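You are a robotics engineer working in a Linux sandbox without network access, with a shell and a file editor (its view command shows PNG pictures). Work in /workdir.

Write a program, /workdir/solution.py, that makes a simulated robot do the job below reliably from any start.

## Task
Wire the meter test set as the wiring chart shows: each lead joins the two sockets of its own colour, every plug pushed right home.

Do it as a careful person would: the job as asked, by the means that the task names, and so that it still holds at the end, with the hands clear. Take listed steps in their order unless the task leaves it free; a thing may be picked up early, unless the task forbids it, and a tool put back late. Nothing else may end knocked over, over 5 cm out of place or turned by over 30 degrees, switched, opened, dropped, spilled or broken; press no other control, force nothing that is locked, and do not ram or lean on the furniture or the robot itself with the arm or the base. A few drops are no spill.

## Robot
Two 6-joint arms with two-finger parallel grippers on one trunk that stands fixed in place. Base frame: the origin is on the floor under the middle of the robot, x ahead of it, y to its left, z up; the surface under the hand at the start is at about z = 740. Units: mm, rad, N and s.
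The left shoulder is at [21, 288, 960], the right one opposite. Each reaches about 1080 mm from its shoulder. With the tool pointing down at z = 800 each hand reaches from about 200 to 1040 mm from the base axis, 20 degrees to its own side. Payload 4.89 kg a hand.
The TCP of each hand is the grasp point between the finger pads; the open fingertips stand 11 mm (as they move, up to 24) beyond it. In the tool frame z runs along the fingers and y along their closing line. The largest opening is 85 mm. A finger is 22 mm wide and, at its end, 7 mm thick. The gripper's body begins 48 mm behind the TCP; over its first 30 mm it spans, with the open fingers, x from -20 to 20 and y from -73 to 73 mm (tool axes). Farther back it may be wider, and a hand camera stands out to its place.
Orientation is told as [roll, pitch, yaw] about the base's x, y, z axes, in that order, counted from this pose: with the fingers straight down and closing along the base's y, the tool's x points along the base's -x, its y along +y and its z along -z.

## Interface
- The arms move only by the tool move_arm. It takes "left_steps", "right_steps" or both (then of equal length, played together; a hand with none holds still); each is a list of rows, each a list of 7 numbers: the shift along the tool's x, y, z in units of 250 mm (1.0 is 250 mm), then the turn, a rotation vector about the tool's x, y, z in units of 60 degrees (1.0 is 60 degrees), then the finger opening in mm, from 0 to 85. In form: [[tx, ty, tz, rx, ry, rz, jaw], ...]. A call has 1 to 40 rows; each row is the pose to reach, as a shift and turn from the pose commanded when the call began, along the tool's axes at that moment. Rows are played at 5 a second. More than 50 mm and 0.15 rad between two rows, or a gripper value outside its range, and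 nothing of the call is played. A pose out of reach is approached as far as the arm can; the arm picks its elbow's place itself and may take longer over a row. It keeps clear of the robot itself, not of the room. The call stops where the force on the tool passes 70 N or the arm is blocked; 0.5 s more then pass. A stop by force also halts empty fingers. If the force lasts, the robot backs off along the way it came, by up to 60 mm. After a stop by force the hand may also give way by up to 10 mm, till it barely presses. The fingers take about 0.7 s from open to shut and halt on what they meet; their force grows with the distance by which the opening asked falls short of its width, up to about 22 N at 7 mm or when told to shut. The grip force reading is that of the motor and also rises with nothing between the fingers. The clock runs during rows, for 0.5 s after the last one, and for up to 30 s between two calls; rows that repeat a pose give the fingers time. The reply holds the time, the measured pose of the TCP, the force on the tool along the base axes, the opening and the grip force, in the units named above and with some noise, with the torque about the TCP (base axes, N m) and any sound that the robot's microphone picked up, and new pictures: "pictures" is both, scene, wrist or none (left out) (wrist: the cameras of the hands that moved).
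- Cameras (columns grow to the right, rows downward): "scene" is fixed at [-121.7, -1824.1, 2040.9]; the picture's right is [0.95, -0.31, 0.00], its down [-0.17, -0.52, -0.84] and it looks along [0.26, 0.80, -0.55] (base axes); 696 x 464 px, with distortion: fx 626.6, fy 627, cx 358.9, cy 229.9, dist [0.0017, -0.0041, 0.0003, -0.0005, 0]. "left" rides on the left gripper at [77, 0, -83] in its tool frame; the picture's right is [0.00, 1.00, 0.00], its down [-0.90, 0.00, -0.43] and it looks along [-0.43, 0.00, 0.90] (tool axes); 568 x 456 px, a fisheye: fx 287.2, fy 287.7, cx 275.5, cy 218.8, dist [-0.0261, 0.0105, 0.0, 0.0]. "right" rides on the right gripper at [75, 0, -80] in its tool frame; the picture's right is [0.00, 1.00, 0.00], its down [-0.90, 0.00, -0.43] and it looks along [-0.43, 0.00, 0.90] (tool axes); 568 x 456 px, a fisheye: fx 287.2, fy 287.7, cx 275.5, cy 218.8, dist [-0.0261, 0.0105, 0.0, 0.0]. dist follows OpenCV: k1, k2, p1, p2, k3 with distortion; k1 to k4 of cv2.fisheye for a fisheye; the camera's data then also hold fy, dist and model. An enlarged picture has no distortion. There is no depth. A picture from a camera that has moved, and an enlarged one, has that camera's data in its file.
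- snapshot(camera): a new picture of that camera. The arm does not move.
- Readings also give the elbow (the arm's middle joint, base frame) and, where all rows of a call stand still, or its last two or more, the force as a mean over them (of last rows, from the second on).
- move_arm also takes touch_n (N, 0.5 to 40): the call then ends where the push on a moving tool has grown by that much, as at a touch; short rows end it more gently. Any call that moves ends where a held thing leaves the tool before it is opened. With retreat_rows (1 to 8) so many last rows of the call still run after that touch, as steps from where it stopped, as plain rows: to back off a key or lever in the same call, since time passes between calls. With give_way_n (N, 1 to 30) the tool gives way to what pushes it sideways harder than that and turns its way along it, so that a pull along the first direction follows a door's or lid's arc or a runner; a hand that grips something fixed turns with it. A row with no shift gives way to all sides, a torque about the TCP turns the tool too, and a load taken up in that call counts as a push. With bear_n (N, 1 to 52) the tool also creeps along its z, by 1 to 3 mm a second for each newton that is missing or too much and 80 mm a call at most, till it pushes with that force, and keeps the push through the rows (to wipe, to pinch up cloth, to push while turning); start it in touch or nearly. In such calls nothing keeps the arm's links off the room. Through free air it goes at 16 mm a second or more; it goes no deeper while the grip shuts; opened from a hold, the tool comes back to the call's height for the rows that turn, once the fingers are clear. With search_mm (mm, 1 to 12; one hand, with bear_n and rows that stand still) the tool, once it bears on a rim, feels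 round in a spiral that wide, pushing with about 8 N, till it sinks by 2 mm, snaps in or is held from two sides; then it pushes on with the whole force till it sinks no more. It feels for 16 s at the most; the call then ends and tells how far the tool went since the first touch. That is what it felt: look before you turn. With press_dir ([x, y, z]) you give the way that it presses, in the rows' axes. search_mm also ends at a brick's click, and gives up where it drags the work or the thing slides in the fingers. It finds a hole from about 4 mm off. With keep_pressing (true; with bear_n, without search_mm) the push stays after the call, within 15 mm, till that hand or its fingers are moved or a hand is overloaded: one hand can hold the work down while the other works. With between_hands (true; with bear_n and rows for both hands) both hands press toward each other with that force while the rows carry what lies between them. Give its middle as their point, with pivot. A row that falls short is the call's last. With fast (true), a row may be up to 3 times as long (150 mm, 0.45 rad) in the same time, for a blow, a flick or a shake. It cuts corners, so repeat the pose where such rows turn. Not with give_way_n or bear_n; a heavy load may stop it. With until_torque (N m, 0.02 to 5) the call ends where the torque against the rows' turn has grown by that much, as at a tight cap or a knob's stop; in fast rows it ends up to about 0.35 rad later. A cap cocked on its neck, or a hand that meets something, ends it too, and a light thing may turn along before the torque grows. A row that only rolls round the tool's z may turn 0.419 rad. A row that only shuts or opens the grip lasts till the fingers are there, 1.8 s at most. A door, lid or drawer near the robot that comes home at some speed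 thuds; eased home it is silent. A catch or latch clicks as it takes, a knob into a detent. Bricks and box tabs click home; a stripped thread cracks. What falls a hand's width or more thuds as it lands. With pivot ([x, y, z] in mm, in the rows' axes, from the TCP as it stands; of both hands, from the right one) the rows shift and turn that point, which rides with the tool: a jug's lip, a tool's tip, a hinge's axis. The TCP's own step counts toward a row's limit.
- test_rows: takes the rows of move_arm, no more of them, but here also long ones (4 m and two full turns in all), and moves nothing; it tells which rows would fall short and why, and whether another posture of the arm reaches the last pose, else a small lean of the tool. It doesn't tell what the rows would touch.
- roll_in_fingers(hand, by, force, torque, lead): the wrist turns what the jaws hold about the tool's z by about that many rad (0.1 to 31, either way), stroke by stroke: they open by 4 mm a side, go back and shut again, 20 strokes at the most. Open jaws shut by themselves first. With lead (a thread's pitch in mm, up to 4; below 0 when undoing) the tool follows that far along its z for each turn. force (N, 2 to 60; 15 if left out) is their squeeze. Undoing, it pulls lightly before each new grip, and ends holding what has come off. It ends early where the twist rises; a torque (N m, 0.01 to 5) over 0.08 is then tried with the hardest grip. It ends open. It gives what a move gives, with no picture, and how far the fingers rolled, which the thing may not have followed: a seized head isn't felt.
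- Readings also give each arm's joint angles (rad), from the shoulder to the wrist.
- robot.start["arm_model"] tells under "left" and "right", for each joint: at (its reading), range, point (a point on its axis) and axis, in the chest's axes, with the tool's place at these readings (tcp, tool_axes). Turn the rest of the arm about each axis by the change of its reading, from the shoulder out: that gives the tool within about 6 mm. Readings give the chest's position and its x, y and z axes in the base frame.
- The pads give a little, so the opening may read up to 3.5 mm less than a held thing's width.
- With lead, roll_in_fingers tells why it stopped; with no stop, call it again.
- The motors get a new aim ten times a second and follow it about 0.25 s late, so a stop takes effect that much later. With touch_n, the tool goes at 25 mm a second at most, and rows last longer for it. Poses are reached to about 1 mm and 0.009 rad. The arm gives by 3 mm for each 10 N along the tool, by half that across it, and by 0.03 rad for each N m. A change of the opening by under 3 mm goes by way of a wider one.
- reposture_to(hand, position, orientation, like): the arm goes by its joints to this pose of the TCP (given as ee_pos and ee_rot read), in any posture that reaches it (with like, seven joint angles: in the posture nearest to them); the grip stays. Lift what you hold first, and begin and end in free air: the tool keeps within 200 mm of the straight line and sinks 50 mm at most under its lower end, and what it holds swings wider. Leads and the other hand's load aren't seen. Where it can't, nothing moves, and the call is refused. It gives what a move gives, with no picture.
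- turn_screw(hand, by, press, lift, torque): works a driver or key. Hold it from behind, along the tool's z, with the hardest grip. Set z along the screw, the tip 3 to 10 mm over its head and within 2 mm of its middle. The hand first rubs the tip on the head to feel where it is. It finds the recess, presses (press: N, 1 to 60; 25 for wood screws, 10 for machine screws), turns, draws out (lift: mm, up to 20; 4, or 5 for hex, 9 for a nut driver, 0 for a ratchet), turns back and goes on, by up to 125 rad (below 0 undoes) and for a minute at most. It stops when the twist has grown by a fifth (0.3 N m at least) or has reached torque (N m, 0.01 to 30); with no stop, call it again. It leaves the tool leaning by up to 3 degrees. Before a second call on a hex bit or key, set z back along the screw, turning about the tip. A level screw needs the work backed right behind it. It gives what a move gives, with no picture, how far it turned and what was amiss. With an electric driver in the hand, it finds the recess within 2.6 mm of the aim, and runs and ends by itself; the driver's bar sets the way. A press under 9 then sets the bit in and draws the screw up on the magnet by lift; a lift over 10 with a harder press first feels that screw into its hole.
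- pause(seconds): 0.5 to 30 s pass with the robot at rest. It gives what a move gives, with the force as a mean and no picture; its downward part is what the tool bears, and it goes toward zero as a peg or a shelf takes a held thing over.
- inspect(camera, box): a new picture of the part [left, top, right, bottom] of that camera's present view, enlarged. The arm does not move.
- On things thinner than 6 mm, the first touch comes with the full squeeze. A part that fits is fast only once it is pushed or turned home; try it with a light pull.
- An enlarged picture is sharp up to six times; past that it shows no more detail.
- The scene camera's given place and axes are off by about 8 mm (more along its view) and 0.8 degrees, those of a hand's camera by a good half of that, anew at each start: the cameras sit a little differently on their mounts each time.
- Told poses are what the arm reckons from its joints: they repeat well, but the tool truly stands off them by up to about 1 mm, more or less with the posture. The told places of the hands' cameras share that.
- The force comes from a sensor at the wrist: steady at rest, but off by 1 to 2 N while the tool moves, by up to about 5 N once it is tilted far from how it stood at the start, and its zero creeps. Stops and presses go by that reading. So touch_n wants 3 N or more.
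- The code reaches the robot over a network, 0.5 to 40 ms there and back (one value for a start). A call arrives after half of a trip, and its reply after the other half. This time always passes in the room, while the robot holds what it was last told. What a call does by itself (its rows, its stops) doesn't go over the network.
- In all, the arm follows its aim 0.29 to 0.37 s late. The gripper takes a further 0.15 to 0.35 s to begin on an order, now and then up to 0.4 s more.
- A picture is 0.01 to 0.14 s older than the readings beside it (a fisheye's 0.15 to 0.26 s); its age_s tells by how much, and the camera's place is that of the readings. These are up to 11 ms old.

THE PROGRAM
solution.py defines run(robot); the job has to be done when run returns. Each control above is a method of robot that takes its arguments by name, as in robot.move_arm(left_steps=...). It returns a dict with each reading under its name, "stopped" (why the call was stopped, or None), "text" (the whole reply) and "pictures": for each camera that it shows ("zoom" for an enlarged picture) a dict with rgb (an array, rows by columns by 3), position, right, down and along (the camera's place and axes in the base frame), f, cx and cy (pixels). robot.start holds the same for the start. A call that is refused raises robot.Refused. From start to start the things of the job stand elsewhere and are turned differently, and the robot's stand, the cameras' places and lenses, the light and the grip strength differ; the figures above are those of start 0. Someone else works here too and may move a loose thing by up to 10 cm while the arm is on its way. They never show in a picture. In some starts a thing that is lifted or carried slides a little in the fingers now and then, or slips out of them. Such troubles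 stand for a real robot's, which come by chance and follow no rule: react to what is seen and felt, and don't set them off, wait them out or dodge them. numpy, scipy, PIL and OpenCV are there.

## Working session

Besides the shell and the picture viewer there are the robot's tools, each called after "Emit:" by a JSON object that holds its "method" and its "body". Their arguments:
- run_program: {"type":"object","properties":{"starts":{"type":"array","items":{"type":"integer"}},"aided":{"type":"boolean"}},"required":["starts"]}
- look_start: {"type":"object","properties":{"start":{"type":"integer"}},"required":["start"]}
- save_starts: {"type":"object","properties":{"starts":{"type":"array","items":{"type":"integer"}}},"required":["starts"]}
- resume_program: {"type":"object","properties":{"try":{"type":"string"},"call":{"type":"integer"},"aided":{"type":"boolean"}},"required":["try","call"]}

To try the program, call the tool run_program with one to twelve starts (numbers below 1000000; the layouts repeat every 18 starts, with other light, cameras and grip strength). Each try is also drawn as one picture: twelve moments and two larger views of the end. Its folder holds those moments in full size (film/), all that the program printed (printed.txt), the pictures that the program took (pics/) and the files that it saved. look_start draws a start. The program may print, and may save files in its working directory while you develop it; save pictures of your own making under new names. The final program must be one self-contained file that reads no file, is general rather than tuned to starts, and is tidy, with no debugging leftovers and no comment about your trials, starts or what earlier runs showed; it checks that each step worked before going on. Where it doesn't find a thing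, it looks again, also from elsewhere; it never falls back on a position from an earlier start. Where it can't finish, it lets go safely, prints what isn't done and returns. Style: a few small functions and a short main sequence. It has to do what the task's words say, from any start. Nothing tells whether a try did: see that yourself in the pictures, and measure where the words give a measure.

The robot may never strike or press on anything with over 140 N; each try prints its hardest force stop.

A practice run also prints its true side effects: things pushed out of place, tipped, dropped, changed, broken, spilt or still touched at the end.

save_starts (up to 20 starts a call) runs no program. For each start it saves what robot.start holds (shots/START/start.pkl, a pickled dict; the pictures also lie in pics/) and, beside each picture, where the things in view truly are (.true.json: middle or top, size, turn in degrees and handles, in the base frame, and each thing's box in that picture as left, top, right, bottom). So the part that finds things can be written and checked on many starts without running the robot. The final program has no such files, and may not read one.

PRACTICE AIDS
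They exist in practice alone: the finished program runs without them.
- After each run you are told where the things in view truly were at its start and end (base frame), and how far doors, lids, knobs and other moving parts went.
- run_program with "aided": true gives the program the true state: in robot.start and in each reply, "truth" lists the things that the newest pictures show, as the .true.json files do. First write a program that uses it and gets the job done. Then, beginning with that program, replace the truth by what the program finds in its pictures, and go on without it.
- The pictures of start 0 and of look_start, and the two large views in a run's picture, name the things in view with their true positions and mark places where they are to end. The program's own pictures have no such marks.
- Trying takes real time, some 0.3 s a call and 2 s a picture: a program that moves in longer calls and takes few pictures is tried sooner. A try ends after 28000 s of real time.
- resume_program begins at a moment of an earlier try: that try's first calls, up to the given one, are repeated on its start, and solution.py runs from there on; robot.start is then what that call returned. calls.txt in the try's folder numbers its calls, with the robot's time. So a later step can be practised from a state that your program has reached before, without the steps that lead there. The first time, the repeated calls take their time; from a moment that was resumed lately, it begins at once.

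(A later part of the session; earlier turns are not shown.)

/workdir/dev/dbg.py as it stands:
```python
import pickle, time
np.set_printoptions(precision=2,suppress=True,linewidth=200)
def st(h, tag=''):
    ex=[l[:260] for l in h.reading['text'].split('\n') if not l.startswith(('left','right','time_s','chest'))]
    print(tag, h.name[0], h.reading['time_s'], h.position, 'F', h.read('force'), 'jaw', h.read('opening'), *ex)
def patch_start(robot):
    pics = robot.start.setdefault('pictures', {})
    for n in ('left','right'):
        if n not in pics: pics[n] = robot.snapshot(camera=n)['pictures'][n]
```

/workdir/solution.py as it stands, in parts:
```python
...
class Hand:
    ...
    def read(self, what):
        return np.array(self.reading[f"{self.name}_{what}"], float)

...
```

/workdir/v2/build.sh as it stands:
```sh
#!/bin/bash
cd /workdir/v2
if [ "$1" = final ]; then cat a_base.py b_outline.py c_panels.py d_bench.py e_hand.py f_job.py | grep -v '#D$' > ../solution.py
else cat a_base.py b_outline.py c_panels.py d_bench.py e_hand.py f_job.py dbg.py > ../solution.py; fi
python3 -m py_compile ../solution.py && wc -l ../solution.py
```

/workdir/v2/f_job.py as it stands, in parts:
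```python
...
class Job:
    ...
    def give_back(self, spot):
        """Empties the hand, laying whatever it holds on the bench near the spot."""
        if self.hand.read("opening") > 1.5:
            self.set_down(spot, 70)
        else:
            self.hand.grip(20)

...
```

```bash
cd /workdir; python3 dev/sm.py 021 | grep -v " DRAG \|^   [A-Z]* [1-9] t" | cut -c1-300; echo; grep -h "PRESS\|COMB\|REPLUG\|no plug\|BLOCKED\|STUCK\|thud\|\[!" runs/021_*/log.txt | cut -c1-200
```

```text
== 021_start38 misfit ['0.05', '0.06'] n 16 minpanel 0.64 minheld 0.54 mingapscore 0.51 snaps 14
   last gaps -0.6 -0.6 -0.3 -0.4 -0.8 -0.4 -0.1 -0.2 -0.1 -0.4 -0.4 -0.2 -0.4 -0.1 -0.7 -0.2
== 021_start39 misfit ['0.07', '0.04'] n 14 minpanel 0.62 minheld 0.62 mingapscore 0.49 snaps 14
   last gaps -0.6 -0.5 -0.5 -0.4 -0.6 -0.3 0.1 -0.2 -0.1 -0.1 -0.5 -0.3 -0.5 -0.3 -0.7 -0.5
== 021_start41 misfit ['0.05', '0.08'] n 15 minpanel 0.58 minheld 0.54 mingapscore 0.19 snaps 14
   last gaps -0.4 -0.5 -0.3 -0.2 -0.5 -0.2 0.1 -0.4 -0.0 -0.0 -0.2 -0.3 -0.1 -0.3 -0.6 -0.4
   GREY 0 t417 c164 S l 184 [] S l 93 [] S l 423 [] S r -256 [(0.91, 625, -304, 330), (0.91, 644, -269, 330)] | H r (0.93) room [19.5 19.5] [T] down 0.7 open 21 held 0.68 [-1. 1.1 -1.1] p0 -> meter TOP [ 635.6 -266.3] spot [575.6 -46.9] [!stopped in row 3 (right hand): the held thing left the tool; 
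== 021_start42 misfit ['0.08', '0.06'] n 16 minpanel 0.6 minheld 0.57 mingapscore 0.27 snaps 14
   last gaps -0.5 -0.5 -0.4 -0.2 -0.5 0.1 -0.4 -0.0 -0.1 0.1 -0.5 -0.3 -0.1 -0.5 -0.7 -0.5
   BLUE 0 t144 c57 S l 16 .. gap 0.65 6.9 p anel 0.89 [-0.1 0.2 -0. ] gap 0.68 6.8 g6.9 PRESS 15 [snap] g0.4 g0.3 g0.6 
   BROWN 0 t214 c94 S r 162 [(0.93, 574, 67, 90), (0.90, 534, 68, 90)] | H r (0.98) room [19.5 19.5] [T] down -0.1 open 21 held 0.76 [-0.2 -0.8 -0.7] p0 -> meter TOP [542.6 30. ] spot [426.6 128.5] [thud] [!stopped in row 10 (right hand): the held thing left the tool; the commanded pose is now the m
== 021_start43 misfit ['0.03', '0.06'] n 17 minpanel 0.64 minheld 0.53 mingapscore 0.54 snaps 14
   last gaps -0.4 -0.5 -0.3 -0.4 -0.4 -0.1 -0.1 -0.3 -0.1 -0.3 -0.3 -0.3 -0.3 -0.3 -0.6 -0.4
== 021_start44 misfit ['0.09', '0.07'] n 15 minpanel 0.57 minheld 0.55 mingapscore 0.49 snaps 14
   last gaps -0.5 -0.6 -0.6 -0.5 -0.5 -0.4 -0.0 -0.0 -0.2 -0.3 -0.6 -0.2 -0.3 -0.5 -0.8 -0.5
== 021_start45 misfit ['0.11', '0.05'] n 14 minpanel 0.59 minheld 0.6 mingapscore 0.53 snaps 14
   last gaps -0.3 -0.5 -0.3 -0.3 -0.4 -0.2 0.0 -0.1 0.0 -0.1 -0.1 -0.1 -0.1 -0.4 -0.5 -0.4
== 021_start46 misfit ['0.06', '0.06'] n 14 minpanel 0.48 minheld 0.59 mingapscore 0.51 snaps 14
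   last gaps -0.5 -0.5 -0.5 -0.4 -0.5 -0.3 0.1 -0.4 -0.2 -0.4 -0.5 -0.5 -0.5 -0.3 -0.6 -0.5
== 021_start47 misfit ['0.09', '0.07'] n 14 minpanel 0.62 minheld 0.57 mingapscore 0.51 snaps 14
   last gaps -0.6 -0.6 -0.2 -0.3 -0.6 0.2 -0.1 -0.2 -0.0 -0.1 -0.3 -0.3 -0.3 -0.4 -0.6 -0.3
   YELLOW 0 t560 c214 S r .. gap 0.67 0.8 p anel 0.83 [-0.1 -0. 0.2] gap 0.67 0.6 g0.6 PRESS 15 g-0.4 
== 021_start48 misfit ['0.09', '0.06'] n 14 minpanel 0.65 minheld 0.6 mingapscore 0.51 snaps 14
   last gaps -0.5 -0.5 -0.1 -0.2 -0.5 -0.1 -0.2 -0.3 0.0 -0.3 -0.3 -0.1 -0.3 -0.2 -0.4 -0.4
== 021_start49 misfit ['0.06', '0.03'] n 15 minpanel 0.61 minheld 0.56 mingapscore 0.53 snaps 14
   last gaps -0.5 -0.4 -0.3 -0.2 -0.5 -0.4 -0.3 -0.2 -0.0 -0.1 -0.3 -0.2 -0.2 -0.4 -0.5 -0.4
   RED 0 t923 c349 S l 61 .. gap 0.62 -0.5  g-0.2 g-0.1 g0.7 g0.3 g0.7 PRESS 15 g-0.5 g-0.4 g-0.4 g-0.2 g-0.0 g-0.2 g-0.3 g-0.2 g-0.1 g-0.3 g-0.5 g-0.4 g-0.3 g-0.2 g-0.5 g-0.4 g-0.3 g-0.2 g-0.0 g-0.1 g-0.3 g-0.2 g-0.2 g-0.4 g-0.5 g-0.4 
== 021_start50 misfit ['0.07', '0.09'] n 15 minpanel 0.57 minheld 0.57 mingapscore 0.49 snaps 14
   last gaps -0.1 -0.5 -0.2 -0.1 0.0 0.1 0.1 -0.2 -0.2 0.2 -0.3 -0.5 -0.5 -0.3 -0.5 -0.1

  -> meter TOP [ 635.6 -266.3] spot [575.6 -46.9] [!stopped in row 3 (right hand): the held thing left the tool; the commanded pose is now the measured one] panel 0.85 [ 0.1 -0.2 -0.1] gap 0.19 None
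PRESS 15 [snap] panel 0.86 [-0.2  0.3 -0.1] gap 0.60 0.4
  -> meter TOP [542.6  30. ] spot [426.6 128.5] [thud] [!stopped in row 10 (right hand): the held thing left the tool; the commanded pose is now the measured one] panel 0.89 [ 0.  -0.2  0. ] gap 0.27 
PRESS 15 panel 0.84 [-0.3  0.3  0.1] gap 0.61 -0.4
PRESS 15 panel 0.74 [-0.2 -0.3  0.1] gap 0.63 -0.5
```

```bash
cd /workdir && grep -n "BLUE" -A3 runs/021_start43/log.txt | cut -c1-330 | head -30;  grep -n "BLACK" -A3 runs/021_start49/log.txt | cut -c1-330 | head -30; tail -45 runs/021_start49/log.txt | cut -c1-100 | tr '\n' '|' | sed 's/panel 0\.[0-9]* \[[^]]*\]//g'
```

```text
4:BLUE 0 t52 c32 S r -73 [] S l 256 [('0.94', 443, 202, 59), ('0.93', 472, 182, 59)] | H l ('0.98', array([-1. ,  0.5]), 2) room [19.5  7.5]  DRAG l [455.6 152.8] ('1.00', array([456.1, 153.8])) [T] down 0.1 open 12 set down [370.1  44. ] at [370.3  43.8] [-0.4 -0.2  0.2] 
5:BLUE 1 t83 c49 S l 256 [('0.98', 390, 77, 59), ('0.96', 405, 145, 50), ('0.47', 276, 50, 210)] | H l ('1.00', array([ 0.5, -0.5]), 2) room [19.5 16. ]  [T] down 0.0 open 18 held 0.74 [ 0.8 -0.4 -1.4] p0 jaw 11.5 [-0.8 -0.6 -0.5]
6-  -> meter TOP [387.5  71.8] spot [308.9  46.8] panel 0.73 [-0.4 -0.1 -0.2] held 0.67 [ 0.1  0.6 -1.2] p-0 jaw 12.2 [-0.6 -0.9  0.4]
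7-[snap] search [18.3  0.3 -0.6] True roll 0.30 panel 0.84 [0.1 0.1 0.3] gap 0.66 -0.4
8-
9:BLUE 0 t156 c71 S l 46 [('0.91', 300, 36, 50)] | H l ('0.95', array([ 0.5, -0.5]), -2) room [ 7.5 19.5]  DRAG l [297.5 -49.2] ('1.00', array([307. , -53.7])) [T] down 0.2 open 12 set down [395.4 180.6] at [395.1 180.5] [-1.  -0.4 -0.2] 
10:BLUE 1 t194 c86 S l 46 [('0.90', 395, 126, 230), ('0.47', 413, 152, 59)] | H l ('0.96', array([-0.5,  0.5]), 2) room [17.5 15.5] X [T] down 1.1 open 17 held 0.69 [-2.4 -1.5  0.1] p7 jaw 12.2 [-0.8  0.6 -0.5]
11-  -> source panel 0.80 [-0.   0.1 -0. ] held 0.61 [-1.5  1.5  0.5] p7 jaw 12.2 [-0.6 -0.2  0.7]
12-[snap] search [18.4 -0.4  0.7] True roll 0.00 panel 0.85 [-0.3 -0.1 -0.2] gap 0.66 -0.5
13-
20:BLACK 0 t288 c121 S l 76 [('0.72', 440, 39, 80), ('0.63', 472, 26, 80)] S l -55 [('0.74', 438, 39, 80), ('0.70', 470, 24, 80)] | H l ('0.82', array([1., 2.]), -4) room [19.5 19.5] X DRAG l [458.2 -30. ] ('0.99', array([456.7, -45. ])) [T] down 0.5 open 12 set down [ 408.5 -120.2] at [ 408.  -119.9] [ 1.2  0.5 -0.3] 
21:BLACK 1 t315 c137 S l -55 [('0.89', 441, -49, 90), ('0.74', 440, 39, 80)] | H l ('0.89', array([-1.5,  2. ]), 0) room [19.5 19.5]  [T] down 0.2 open 21 held 0.62 [ 0.  -0.5  0.5] p-0 jaw 11.5 [ 1.2  0.1 -0.5]
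22-  -> meter TOP [440.1 -55. ] spot [405.2  17. ] panel 0.74 [ 0.4 -0.   0.1] held 0.69 [0.7 0.5 0.7] p-0 jaw 11.5 [0.6 0.4 0.4]
23-[snap] search [19.1  0.3 -0.1] True roll 0.00 panel 0.82 [-0.  -0.1 -0.1] gap 0.57 -0.5
24-
25:BLACK 0 t389 c159 S l 17 [('0.74', 388, 39, 350)] | H l ('0.96', array([ 1. , -0.5]), 4) room [19.5 19.5]  [T] down 0.3 open 21 held 0.73 [-1.1  0.   1.1] p-0 jaw 11.5 [ 0.5 -0.1 -0.2]
26-  -> source panel 0.66 [ 0.1  0.1 -0. ] held 0.66 [-0.9  0.1  1.1] p-0 jaw 11.5 [ 0.4 -0.2  0.1]
27-[snap] search [19.3 -0.1 -0.1] True roll 0.00 panel 0.78 [-0.4 -0.2 -0.1] gap 0.57 -0.5
28-
  -> meter TOP [348.  265.6] spot [346.   61.6]  held 0.68 [ 0.4  0.4 -0.|[snap] search [19.6 -0.2 -1. ] True roll 0.00  gap 0.59 -0.7||GREEN 0 t781 c300 S l 61 [('0.98', 357, 31, 100)] | H r ('1.00', array([-1. , -2.5]), 2) room [19.5 |  -> load  held 0.69 [ 0.6 -0.2 -0.1] p-0 jaw 11.5 [0.4 1.1 0.5]|[snap] search [18.6  0.6  0.6] True roll 0.15  gap 0.67 -0.3||RED 0 t833 c322 S r 61 [] S r -58 [] S l 271 [('0.92', 391, 318, 100), ('0.92', 430, 327, 100)] | H |  -> meter TOP [431.6 323.2] spot [346.   61.6]  held 0.66 [0.1 0.5 0.4] p0 |search [17.2  0.3  0.1] False roll 0.00 [snap]  gap 0.57 -0.4||RED 0 t923 c349 S l 61 [('0.95', 359, 32, 100), ('0.45', 450, -140, 220)] | H r ('0.99', array([-2.,|  -> load  held 0.56 [ 2.9 -0.2 -1.6] p0 jaw 11.5 [-0.1  0.5 -0.1]|[snap] search [19.9  0.5  0. ] True roll 0.00  gap 0.62 -0.5| gap 0.63 -0.2| gap 0.55 -0.1| gap 0.64 0.7| gap 0.63 0.3| gap 0.62 0.7|PRESS 15  gap 0.63 -0.5| gap 0.62 -0.4| gap 0.64 -0.4| gap 0.57 -0.2| gap 0.60 -0.0| gap 0.58 -0.2| gap 0.62 -0.3| gap 0.64 -0.2| gap 0.64 -0.1| gap 0.65 -0.3| gap 0.65 -0.5| gap 0.64 -0.4| gap 0.60 -0.3| gap 0.57 -0.2| gap 0.63 -0.5| gap 0.63 -0.4| gap 0.62 -0.3| gap 0.61 -0.2| gap 0.53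 -0.0| gap 0.56 -0.1| gap 0.59 -0.3| gap 0.65 -0.2| gap 0.65 -0.2| gap 0.63 -0.4| gap 0.63 -0.5| gap 0.67 -0.4|
```

```bash
cd /workdir && sed -n '4,32p' runs/021_start42/log.txt | cut -c1-330; grep -A8 "^GREY 0 t417" runs/021_start41/log.txt | cut -c1-330
```

```text
BLUE 0 t53 c32 S r 42 [] S l 372 [('0.99', 580, 425, 100), ('0.99', 541, 417, 100)] | H l ('1.00', array([ 1. , -1.5]), 0) room [19.5 19.5]  [T] down 0.3 open 21 held 0.69 [ 0.7  0.4 -0. ] p1 jaw 11.5 [-0.7 -0.3  0.1]
  -> meter TOP [570.4 417.5] spot [409.6 162.5] panel 0.69 [0.2 0.2 0. ] held 0.64 [ 0.4  0.4 -0.4] p0 jaw 11.5 [ 0.4 -1.   1. ]
[snap] search [18.6  0.2 -1.4] True roll 0.30 panel 0.85 [ 0.1 -0.2  0. ] gap 0.59 -0.3

BLUE 0 t144 c57 S l 162 [('0.90', 444, 152, 150)] | H r ('1.00', array([ 1.5, -1. ]), -4) room [19.5 19.5]  [T] down -0.2 open 21 held 0.65 [ 2.4 -0.5 -0.6] p-0 jaw 12.0 [-0.2  0.7 -0.3]
  -> source panel 0.72 [-1.3  0.5  0.2] held 0.57 [ 8.9  1.3 -5.1] p-5 jaw 11.5 [ 0.1  0.5 -0.4]
search [17.3  0.4 -4. ] False roll 0.00 panel 0.88 [-0.4 -0.3  0.1] gap 0.65 6.9
panel 0.89 [-0.1  0.2 -0. ] gap 0.68 6.8
panel 0.87 [-0.1 -0.3  0.1] gap 0.68 6.9
PRESS 15 [snap] panel 0.86 [-0.2  0.3 -0.1] gap 0.60 0.4
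panel 0.88 [ 0.1 -0.1 -0. ] gap 0.64 0.3
panel 0.86 [ 0.2 -0.4  0.2] gap 0.60 0.6

BROWN 0 t214 c94 S r 162 [('0.93', 574, 67, 90), ('0.90', 534, 68, 90)] | H r ('0.98', array([0.5, 2. ]), 0) room [19.5 19.5]  [T] down -0.1 open 21 held 0.76 [-0.2 -0.8 -0.7] p0 jaw 11.5 [ 0.1  0.7 -1. ]
  -> meter TOP [542.6  30. ] spot [426.6 128.5] [thud] [!stopped in row 10 (right hand): the held thing left the tool; the commanded pose is now the measured one] panel 0.89 [ 0.  -0.2  0. ] gap 0.27 None
panel 0.89 [-0.3  0.  -0. ] gap 0.30 None
panel 0.90 [ 0.4 -0.1  0.1] gap 0.29 None

BROWN 1 t250 c113 S r 128 [('0.89', 536, 69, 110), ('0.81', 561, 60, 130)] | H r ('0.98', array([-1. ,  0.5]), -4) room [17.5 19.5]  [T] down -0.1 open 20 held 0.62 [ 3.9 -0.3 -0.7] p-2 jaw 12.0 [ 0.8  0.2 -0.1]
  -> meter TOP [542.6  30. ] spot [426.8 128.5] panel 0.66 [-0.1  0.3  0. ] held 0.62 [ 4.   0.6 -0.5] p-2 jaw 12.0 [ 0.1  0.6 -0.8]
[snap] search [17.8  0.7 -0. ] True roll 0.00 panel 0.85 [ 0.2 -0.1 -0.1] gap 0.66 -0.2

BROWN 0 t325 c135 S r 128 [('0.83', 443, 136, 210)] | H l ('0.97', array([-0.5,  0.5]), -2) room [19.5 19.5]  [T] down 0.1 open 21 held 0.65 [ 1.7 -1.4 -0.7] p1 jaw 11.5 [-0.7  0.3 -0.1]
  -> source panel 0.76 [ 0.1  0.  -0.1] held 0.67 [1.3 1.5 0.1] p1 jaw 11.5 [-0.1  0.7  0.3]
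[snap] search [18.9  0.   0.1] True roll 0.00 panel 0.85 [-0.2 -0.1  0.2] gap 0.62 -0.7

BLACK 0 t376 c157 S l 128 [('0.75', 466, 68, 90), ('0.74', 507, 67, 90)] | H l ('0.82', array([0., 2.]), 0) room [19.5 19.5]  [T] down 0.0 open 21 held 0.61 [ 0.5 -0.2 -0.8] p0 jaw 11.5 [ 0.4  0.  -0.5]
  -> meter TOP [509.4  62.1] spot [436.3  95.5] panel 0.71 [-0.2  0.2 -0. ] held 0.65 [-0.4  0.1 -0.2] p0 jaw 12.0 [-0.6  0.4  0.7]
[snap] search [19.3  0.4 -0.6] True roll 0.00 panel 0.79 [-0.3 -0.2  0. ] gap 0.47 -0.6
GREY 0 t417 c164 S l 184 [] S l 93 [] S l 423 [] S r -256 [('0.91', 625, -304, 330), ('0.91', 644, -269, 330)] | H r ('0.93', array([-1.5,  0.5]), 2) room [19.5 19.5]  [T] down 0.7 open 21 held 0.68 [-1.   1.1 -1.1] p0 jaw 11.7 [ 0.6 -0.3  0. ]
  -> meter TOP [ 635.6 -266.3] spot [575.6 -46.9] [!stopped in row 3 (right hand): the held thing left the tool; the commanded pose is now the measured one] panel 0.85 [ 0.1 -0.2 -0.1] gap 0.19 None
panel 0.87 [-0.1  0.   0.1] gap 0.29 None
panel 0.86 [-0.4  0.4 -0. ] gap 0.25 None

GREY 1 t456 c190 S r -46 [] S r -211 [('0.93', 660, -271, 330), ('0.91', 624, -305, 330)] | H r ('0.93', array([-1.5,  1. ]), 0) room [19.5 19.5]  [T] down 0.9 open 21 held 0.69 [ 0.2  0.1 -1.4] p0 jaw 11.7 [ 1.  -0.1  0.4]
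  -> meter TOP [ 635.6 -268.1] spot [575.3  -7.6] panel 0.77 [ 0.5 -0.  -0. ] held 0.66 [ 1.1 -0.1 -1.8] p-0 jaw 11.7 [ 0.7 -0.2  0.7]
[snap] search [19.3  0.2 -0.2] True roll 0.00 panel 0.82 [-0.2 -0.2  0.1] gap 0.60 -0.3
```

```bash
cd /workdir/v2 && ./build.sh final && sed -n '/^# ---- The job/,$p' ../solution.py
```

```text
963 ../solution.py
# ---- The job

class Job:
    """Both hands, of which one works while the other is parked, and what is known of the sockets."""

    def __init__(self, robot):
        self.hands = [Hand(robot, "left"), Hand(robot, "right")]
        self.hand = self.hands[1]
        self.gaps = {}
        self.bench = None
        self.last_y = None
        self.failures = 0
        self.random = np.random.default_rng(0)

    def use(self, hand):
        if hand is not self.hand:
            self.hand.park()
        self.hand = hand
        return hand

    def hands_for(self, *places):
        """The hands in the order in which they suit work at these places."""
        return sorted(self.hands, key=lambda hand: max(map(hand.span, places)) - 120 * (hand is self.hand))

    def locate(self, socket):
        """The socket's place and the yaw of the way into it."""
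        panel = self.hand.panels[socket.instrument]
        return socket_places(socket.instrument, panel)[CHART[socket.instrument].index(socket.colour)], panel[3]

    def filled(self, colour):
        """The places of the sockets of this colour that have their plug."""
        return [self.locate(socket)[0] for socket in self.gaps if socket.colour == colour]

    def front(self):
        return min(socket_places(name, panel)[:, 0].min() for name, panel in self.hand.panels.items())

    def instruments(self, but=None):
        return [Box(p[:3] + heading(p[3]) * 60 + UP * 8, p[3], np.array([60, socket_offsets(name)[0] + 22, 52]))
                for name, p in self.hand.panels.items() if name != but]

    def obstacles(self):
        return self.instruments() + [Box(place - heading(yaw) * 22, yaw, np.array([22, 7, 7]))
                                     for place, yaw in map(self.locate, self.gaps)]

    def is_home(self, socket):
        return self.gaps.get(socket, np.inf) < HOME_GAP

    # Finding the instruments

    def find_panels(self):
        """The panels' rough poses, looked for from several places if need be."""
        hand, found = self.use(self.hands[0]), {}
        for x, y in ((470, 100), (470, -60), (580, 220), (380, 100), (580, -20)):
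            hand.travel(posed(np.array([x, y, 1000.0]), 0, 0.6), hold=1)
            view = hand.look()
            for name, offset in (("meter", 0), ("source", 235), ("load", -215)):
                if "meter" in found:
                    around = found["meter"][:3] + leftward(found["meter"][3]) * offset
                    score, panel = match_panel(view, name, around, 150, 150)
                else:
                    score, panel = match_panel(view, name, np.array([x + 250, y - 60, SOCKET_Z]), 220, 240)
                if score > 0.78:
                    found.setdefault(name, panel)
            if len(found) == len(CHART):
                return found
        return None

    def calibrate(self, hand, panels):
        """Views the panels from several sides, to learn their poses and how the camera really sits."""
        near, middle, far = list(CHART)[::hand.side]
        sightings = []
        for name, reach, turn, lean in ((near, 200, -0.6, 0.55), (near, 260, 0, 0.05), (near, 200, 0.6, 0.55),
                                        (middle, 280, 0.4, 0.6), (middle, 230, 0, 0.1), (middle, 200, -0.5, 0.5),
                                        (far, 330, 0, 0.5)):
            self.use(hand).travel(hand.facing(panels[name][:3], reach, panels[name][3] + turn, lean), hold=2)
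            view = hand.look(panel_corners(name, panels[name]))
            if pixels := sight_sockets(view, name, panels[name]):
                sightings.append((view.picture, name, pixels))
        if len(sightings) < 5:
            return False
        hand.mount, hand.panels, misfit = adjust(sightings, hand.mount, panels)
        return misfit < 0.4

    def find_instruments(self):
        for _ in range(3):
            panels = self.find_panels()
            if panels and all(self.calibrate(hand, panels) for hand in self.hands):
                return
        raise NotDone("the instruments' panels can't be made out")

    def check_panel(self, socket):
        """Looks at the panel round the socket and takes over its pose; returns the view, or None if it has gone."""
        hand, (place, yaw) = self.hand, self.locate(socket)
        view = hand.look(place + (CUBE * [26, 80, 10] - AHEAD * 22) @ level_axes(yaw).T)
        panel = measure_panel(view, socket, hand.panels[socket.instrument])
        if panel is None:
            return None
        hand.panels[socket.instrument] = panel
        return view

    # Finding the plugs

    def map_bench(self, middle, half_x, half_y, step):
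        grid = plane_grid(np.r_[middle[:2], BENCH_Z + PLUG_RADIUS], AHEAD, LEFT, half_x, half_y, step)
        view = self.hand.look(grid[[0, -1, len(grid) // 2, len(grid) // 2], [grid.shape[1] // 2] * 2 + [0, -1]])
        return BenchMap(view, grid, hidden_cells(view, self.hand, grid, self.obstacles()))

    def survey(self, colour):
        """Looks over the bench, part by part, till a loose plug of this colour shows; the best first."""
        x, y = self.hand.panels["meter"][:2] - [170, 0]
        first = y if self.last_y is None else self.last_y
        others = [y + offset + 50 * np.sin(2 * self.failures) for offset in (0, 330, -350)]
        best = (-1, None, [])
        for part in [first] + sorted((y for y in others if abs(y - first) > 90), key=lambda y: abs(y - first)):
            middle = np.array([x, part, 1060.0])
            hand = self.use(self.hand if self.hand.span(middle) < 760 else self.hands_for(middle)[0])
            hand.travel(posed(middle + AHEAD * 30), hold=1)
            bench = self.map_bench(middle, 185, 210, 1.0)
            plugs = bench.match(PLUG_ZONES, colour, np.radians(np.arange(0, 360, 10)), 0.45)
            merit = plugs[0].score if plugs else min(0.4, bench.masks[colour].mean())
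            if merit > best[0]:
                best = (merit, bench, plugs)
            if merit > 0.72 + 0.06 * self.failures:
                break
        _, self.bench, plugs = best
        self.last_y = self.bench.grid[0, :, 1].mean()
        return [plug for plug in plugs[:3] if plug.score > plugs[0].score - 0.2]

    def look_closely(self, find, zones, colour):
        """Hovers over a find; returns the same thing more exactly (or None) and the map that shows it."""
        self.hand.travel(posed(np.r_[(find.place + heading(find.yaw) * 50)[:2], CLEAR_Z], find.yaw), hold=2)
        bench = self.map_bench(find.place, 62, 62, 0.5)
        finds = bench.match(zones, colour, find.yaw + np.radians(np.arange(-20, 21, 2.5)), 0.45)
        return max(finds, key=lambda f: f.score - distance(f.place, find.place) / 80, default=None), bench

    # Moving things on the bench

    def pinch_pose(self, hand, place, yaw):
        return posed(np.r_[place[:2], BENCH_Z + PLUG_RADIUS - 1], yaw, LEAN, point=hand.pinch)

    def can_pinch(self, hand, place, yaw):
        pose = self.pinch_pose(hand, place, yaw)
        return hand.reaches(pose) and clearance(pose, 20, self.obstacles()) > 3

    def pinch(self, place, yaw, opening):
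        """Shuts the fingers on what lies there; tells whether they got down to the bench for it."""
        hand = self.hand
        pose, hand.jaw = self.pinch_pose(hand, place, yaw), float(opening)
        down = hand.move(np.r_[pose[:2], CLEAR_Z - 15, pose[3:]], shifted(pose, UP * 24)) and hand.lower(pose)
        if down:
            hand.grip(0)
        return down

    def bare_spot(self, socket, *excesses):
        """A place before the socket that is clear of other leads, and where these maps of excess stay below zero."""
        bench, grid = self.bench, self.bench.grid
        excesses += (grid[..., 0] - (self.front() - 170), self.hand.span(grid) - (MAX_SPAN - 20))
        cost = distance(grid, self.locate(socket)[0] - AHEAD * 230) + 10 * np.maximum(excesses, 0).sum(0)
        others = bench.masks["clutter"] * (bench.mean(bench.masks[socket.colour], 5) < 0.1)
        cost += 2500 * bench.mean(bench.mean(others, 75), 45)
        return grid[np.unravel_index(cost.argmin(), cost.shape)]

    def drag_goal(self, socket, plug_place):
        """Where to take the pinched part of a lead, so that its plug follows but isn't pushed to the bench's edge."""
        grid, here = self.bench.grid, self.hand.position
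        tail = distance(here, plug_place)
        tethers = [distance(grid, place) - (CABLE_LENGTH - 20 - max(tail, 60)) for place in self.filled(socket.colour)]
        nearest = here[0] - max(0, plug_place[0] - (self.front() - 230))
        return self.bare_spot(socket, tail + 80 - distance(grid, plug_place), 3 * (nearest - grid[..., 0]), *tethers)

    def set_down(self, spot, height):
        """Takes what the hand holds toward the spot, as far as it follows freely, and lets go of it on the bench."""
        hand = self.hand
        here = hand.pose
        pose = self.pinch_pose(hand, spot, here[3])
        if not hand.reaches(pose):
            pose[3] -= np.sign(hand.twist(pose)) * 0.5
        level = max(here[2], pose[2] + height)
        hand.move(np.r_[here[:2], level, here[3:]], np.r_[pose[:2], level, pose[3:]],
                  step=5, touch_n=5 + self.failures / 2)
        below = self.pinch_pose(hand, hand.position + hand.axes @ hand.pinch, hand.pose[3])
        if clearance(below, 20, self.obstacles()) > 0:
            hand.move(shifted(below, UP * 5), step=5, touch_n=5)
        hand.grip(20)

    def drag_clear(self, socket, plug):
        """Pinches the lead's cable where it lies free, near the plug if that shows, and draws it into the open."""
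        def rank(spot):
            away = sum(distance(spot.place, place) for place in self.filled(socket.colour))
            misfit = tail_misfit(plug, spot) if plug else -away
            return misfit - 80 * spot.score + 12 * self.failures * self.random.random()

        spots = self.bench.match(CABLE_ZONES, socket.colour, np.radians(np.arange(0, 180, 10)), 0.6)
        spots.sort(key=rank)
        ways = [(hand, spot._replace(yaw=yaw)) for spot in spots for hand in self.hands_for(spot.place)
                for yaw in (spot.yaw, spot.yaw - np.pi) if self.can_pinch(hand, spot.place, yaw)]
        for hand, spot in ways[:1]:
            self.use(hand)
            found, _ = self.look_closely(spot, CABLE_ZONES, socket.colour)
            if found and self.can_pinch(hand, found.place, found.yaw) and self.pinch(found.place, found.yaw, 12):
                self.set_down(self.drag_goal(socket, (plug or found).place), 25)

    def pick(self, plug, bench, socket):
        """Takes the plug up by its barrel. One that is hemmed in, or was missed before, is drawn clear in between."""
        hand = self.hand
        places = [plug.place - heading(plug.yaw) * (PINCH_BACK + more) for more in (0, -4, 3)]
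        place = max(places, key=lambda place: min(bench.room(place, plug.yaw).min(), 16))
        room = bench.room(place, plug.yaw)
        left, right = np.clip(room - 8, 7.5, 10.5)
        if self.failures % 2 == 0 and (self.failures or room.min() < 15 or bench.pin_crossed(plug)):
            self.drag_clear(socket, plug)
        elif self.pinch(place + leftward(plug.yaw) * (left - right) / 2, plug.yaw, left + right):
            hand.move(np.r_[hand.pose[:2], CARRY_Z, hand.pose[3:]], step=20, hold=1)
            if held := hand.see_plug():
                return held
            self.give_back(self.drag_goal(socket, hand.position))
        return None

    def give_back(self, spot):
        """Empties the hand, laying whatever it holds on the bench near the spot."""
        if self.hand.read("opening") > 1.5:
            self.set_down(spot, 70)
        else:
            self.hand.grip(20)

    def lift_out(self, socket):
        """Lifts the held plug till its lead hangs free of the others, and brings the loose end over bare bench."""
        hand, here, grid = self.hand, self.hand.pose, self.bench.grid
        x, y, _ = here[:3] + (hand.base - here[:3]) * max(0, 1 - HIGH_SPAN / hand.span(here))
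        top = np.r_[np.clip(x, self.front() - 230, self.front() - 110), y, HIGH_Z, here[3:]]
        spot = self.bare_spot(socket, hand.span(grid) - HIGH_SPAN, 80 - distance(grid, top))
        over = posed(np.r_[spot[:2] + [CABLE_DROOP, 0], HIGH_Z], 0, LEAN)
        self.last_y = spot[1]
        return hand.move(top, over, step=20, touch_n=8 + self.failures / 2) and hand.holds_plug

    # Plugging in

    def plug_pose(self, socket, held, depth):
        """The pose that has the held pin this deep in the socket, rolled away from a neighbouring instrument."""
        (place, yaw), others = self.locate(socket), self.instruments(but=socket.instrument)
        roll = max((0, 0.15, -0.15, 0.3, -0.3, 0.45, -0.45), key=lambda roll: min(6, clearance(
            posed(place + heading(yaw) * (PIN_TIP - BARREL_END), yaw, held.lean, roll, held.tip), 20, others)))
        return posed(place + heading(yaw) * depth, yaw, held.lean, roll, held.tip)

    def square_hold(self, hand):
        return Held(hand.pinch + tool_axes(0, LEAN)[0] * (PINCH_BACK + PIN_TIP), LEAN)

    def carry(self, socket, held):
        """Brings the plug before its socket, a little too high, so that the camera sees the panel past the fingers."""
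        hand, (place, yaw) = self.hand, self.locate(socket)
        here = hand.pose
        before = posed(place - heading(yaw) * 20 + UP * 72, yaw, LEAN + 0.1, point=held.tip)
        away = np.r_[min(here[0], self.front() - 70), here[1:]]
        return hand.move(away, shifted(before, -heading(yaw) * 55 - UP * 10), before,
                         step=20, hold=2, touch_n=11 + self.failures / 2)

    def insert(self, socket, held):
        """Sets the pin into the socket, feeling for the hole, and pushes; tells whether it went in."""
        hand, way = self.hand, heading(self.locate(socket)[1])
        for search in (3, 5, 7):
            hand.move(self.plug_pose(socket, held, -12), step=5, hold=2, touch_n=12)
            if (held := hand.see_plug()) is None:
                return False
            mouth = self.plug_pose(socket, held, -1)
            # A later attempt comes down along the panel, so that any cable lying there ends up under the pin.
            near = shifted(mouth, UP * 13 - way if self.failures else way * -5)
            if not hand.move(near, mouth, step=5, touch_n=12):
                continue
            snapped = hand.push(way, 12, search_mm=search)
            if snapped or (hand.position - mouth[:3]) @ way > 6:
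                self.seat(socket, 15)
                return True
        hand.move(self.plug_pose(socket, held, -12), step=5)
        return False

    def seat(self, socket, force):
        """Pushes the plug that is in the socket as far as it goes, lets go, and looks at it."""
        if self.hand.holds_plug:
            self.hand.push(heading(self.locate(socket)[1]), force)
        self.hand.grip(20)
        self.inspect(socket)

    def view_socket(self, socket, turn):
        """A view of the socket from above; if its panel is no longer there, the instruments are sought anew."""
        for _ in range(2):
            place, yaw = self.locate(socket)
            over = posed(place - heading(yaw) * 25 + UP * 90, yaw + turn, LEAN)
            self.use(self.hand if self.hand.reaches(over) else self.hands_for(place)[0]).travel(over, hold=2)
            if view := self.check_panel(socket):
                return view
            self.find_instruments()
        raise NotDone(f"the {socket.instrument}'s panel can't be made out")

    def inspect(self, socket):
        """Notes how far the plug in the socket stands out, looking from more sides unless it is plainly home."""
        self.gaps.pop(socket, None)
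        seen = []
        for turn in (0, 0.4, -0.4):
            gap = seat_gap(self.view_socket(socket, turn), *self.locate(socket))
            if gap is not None:
                seen.append(gap)
                self.gaps[socket] = np.median(seen)
                if self.gaps[socket] < SNUG_GAP:
                    return

    def take_hold(self, socket):
        """Grips the plug that is in this socket, unless the fingers meet something on their way down to it."""
        hand = self.hand
        pose = self.plug_pose(socket, self.square_hold(hand), PIN_TIP - BARREL_END - self.gaps[socket])
        if hand.move(shifted(pose, tool_axes(*pose[3:])[:, 2] * -28)) and hand.move(pose, step=5, touch_n=6):
            hand.grip(0)

    def comb(self, socket):
        """Strokes the fingertips down the panel beside the plug, which frees a cable caught under its pin."""
        hand, way = self.hand, heading(self.locate(socket)[1])
        pose = self.plug_pose(socket, Held(np.array([-FINGER_WIDTH / 2, hand.pinch[1], FINGER_REACH]), 0.3), -1.5)
        up, hand.jaw = np.cross(way, tool_axes(*pose[3:])[:, 1]), 17.0
        if hand.move(shifted(pose, up * 35 - way * 10), step=10, touch_n=6):
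            hand.move(shifted(pose, up * 20), shifted(pose, up * -16), step=4, touch_n=9)
            hand.move(shifted(hand.pose, way * -15), step=4, touch_n=6)
        hand.grip(20)
        self.inspect(socket)

    def press_home(self, socket):
        """Takes a fresh grip on a plug that stands out of its socket and pushes again, harder each time."""
        for force, slack in ((15, SNUG_GAP), (17, HOME_GAP), (20, HOME_GAP)):
            if force > 15 and self.gaps.get(socket, 0) >= slack:
                self.comb(socket)
            if self.gaps.get(socket, 0) >= slack:
                self.take_hold(socket)
                self.seat(socket, force)

    def unplug(self, socket):
        """Pulls the plug out of this socket and lifts it; tells whether it came out."""
        self.take_hold(socket)
        hand, way = self.hand, heading(self.locate(socket)[1])
        if not (hand.holds_plug and hand.move(shifted(hand.pose, way * -30), step=3, touch_n=16)):
            self.seat(socket, 15)
            return False
        del self.gaps[socket]
        hand.move(np.r_[hand.pose[:2] - way[:2] * 30, CARRY_Z, hand.pose[3:5], 0], step=10, hold=1, touch_n=12)
        return True

    # One lead

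    def choose(self, plugs, sockets):
        """Checks the plugs from close by, the freest first, with a hand that also reaches one of the sockets.

        Returns the first that can be pinched, the map that shows it and its socket. False finds leave the list.
        """
        def rank(plug):
            room = self.bench.room(plug.place - heading(plug.yaw) * PINCH_BACK, plug.yaw).min()
            return self.bench.pin_crossed(plug), -min(room, 15), -plug.place[0]

        for plug in sorted(plugs, key=rank):
            ways = [(socket, hand) for socket in sockets for hand in self.hands_for(plug.place, self.locate(socket)[0])
                    if self.can_pinch(hand, plug.place, plug.yaw) and hand.reaches(posed(*self.locate(socket)))]
            for socket, hand in ways[:1]:
                self.use(hand)
                found, bench = self.look_closely(plug, PLUG_ZONES, socket.colour)
                if found is None:
                    plugs[:] = [other for other in plugs if other is not plug]
                elif self.can_pinch(hand, found.place, found.yaw):
                    return found, bench, socket
        return None

    def deliver(self, socket, held, spot):
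        """Puts the held plug into the socket, or else down at the spot; tells whether it is home."""
        free = held and (self.filled(socket.colour) or self.failures > 6 or self.lift_out(socket))
        if not (free and self.carry(socket, held) and self.check_panel(socket) and self.insert(socket, held)):
            self.give_back(spot)
            self.inspect(socket)
        self.press_home(socket)
        return self.is_home(socket)

    def plug_in(self, sockets):
        """One attempt at getting a loose plug into one of these sockets; tells whether it worked."""
        plugs = self.survey(sockets[0].colour)
        if (choice := self.choose(plugs, sockets)) is None:
            self.drag_clear(sockets[0], plugs[0] if plugs else None)
            return False
        plug, bench, socket = choice
        held = self.pick(plug, bench, socket)
        return bool(held) and self.deliver(socket, held, plug.place)

    def replug(self, socket):
        """Takes the plug out and puts it in anew, which frees a trapped cable or the lead's other end."""
        self.inspect(socket)
        if socket not in self.gaps or not self.unplug(socket):
            return False
        return self.deliver(socket, self.hand.see_plug(), self.locate(socket)[0] - AHEAD * 220)

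    def wire(self, colour):
        """Fills the two sockets of this colour, the meter's first."""
        own = sorted((socket for socket in SOCKETS if socket.colour == colour), key=lambda s: s.instrument != "meter")
        self.failures = 0
        for _ in range(14):
            if all(map(self.is_home, own)):
                return
            empty = [socket for socket in own if socket not in self.gaps]
            worst = max(own, key=lambda socket: self.gaps.get(socket, -np.inf))
            again = worst in self.gaps and (self.failures % 5 == 4 or not self.is_home(worst))
            worked = self.replug(worst) if again else self.plug_in(empty)
            self.failures = 0 if worked else self.failures + 1

    def check_all(self, slack):
        """Looks at every socket and pushes plugs home that stand out by this much; tells whether all was sound."""
        sound = True
        for socket in SOCKETS:
            self.inspect(socket)
            if self.gaps.get(socket, np.inf) >= slack:
                sound = False
                self.press_home(socket)
        return sound


def run(robot):
    job = Job(robot)
    try:
        job.find_instruments()
        for slack in (SNUG_GAP, HOME_GAP, HOME_GAP):
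            for colour in ORDER:
                job.wire(colour)
            if job.check_all(slack):
                break
    except (NotDone, robot.Refused) as reason:
        print("Stopped:", reason)
    job.hand.park()
    for socket in SOCKETS:
        if not job.is_home(socket):
            print(f"Not done: the {socket.colour} plug is not home in the {socket.instrument}.")
```

```bash
cd /workdir/v2 && python3 - <<'E'
p='f_job.py'; s=open(p).read()
def rep(a,b):
    global s
    assert s.count(a)==1,a
    s=s.replace(a,b)
rep('''        print("Stopped:", reason)
''','''        print("Stopped:", reason)
        if job.hand.jaw == 0:
            job.give_back(job.hand.position)
''')
open(p,'w').write(s)
E
./build.sh; cp ../solution.py keep_022.py; ./build.sh final; cp ../solution.py final_022.py; cd ..; awk 'length>120{print FNR": "length}' solution.py; grep -n 'open(\|pickle\|truth\|#D\|[^_.]log(' solution.py; grep -n '^\s*#' solution.py
```

```text
1043 ../solution.py
965 ../solution.py
16:# The sockets of each instrument from left to right, as on the wiring chart.
22:# Leads that lie where the others will hang go first.
28:# Ranges of hue (degrees), saturation, and lightness as a share of the bench's.
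37:# A lead held up by a level plug hangs CABLE_DROOP behind it.
39:# A plug is pushed again if it seems to stand out by SNUG_GAP, and is not home if by HOME_GAP.
59:# ---- Geometry
150:# ---- Fitting known outlines to the edges in a picture
192:# ---- Seeing the panels
265:# ---- Seeing the leads on the bench
267:# Zones (shade, weight, back, front, inner, outer) to either side of a plug's or a cable's axis.
367:# ---- The hands
533:# ---- The job
580:    # Finding the instruments
633:    # Finding the plugs
668:    # Moving things on the bench
768:    # Plugging in
797:            # A later attempt comes down along the panel, so that any cable lying there ends up under the pin.
876:    # One lead
```

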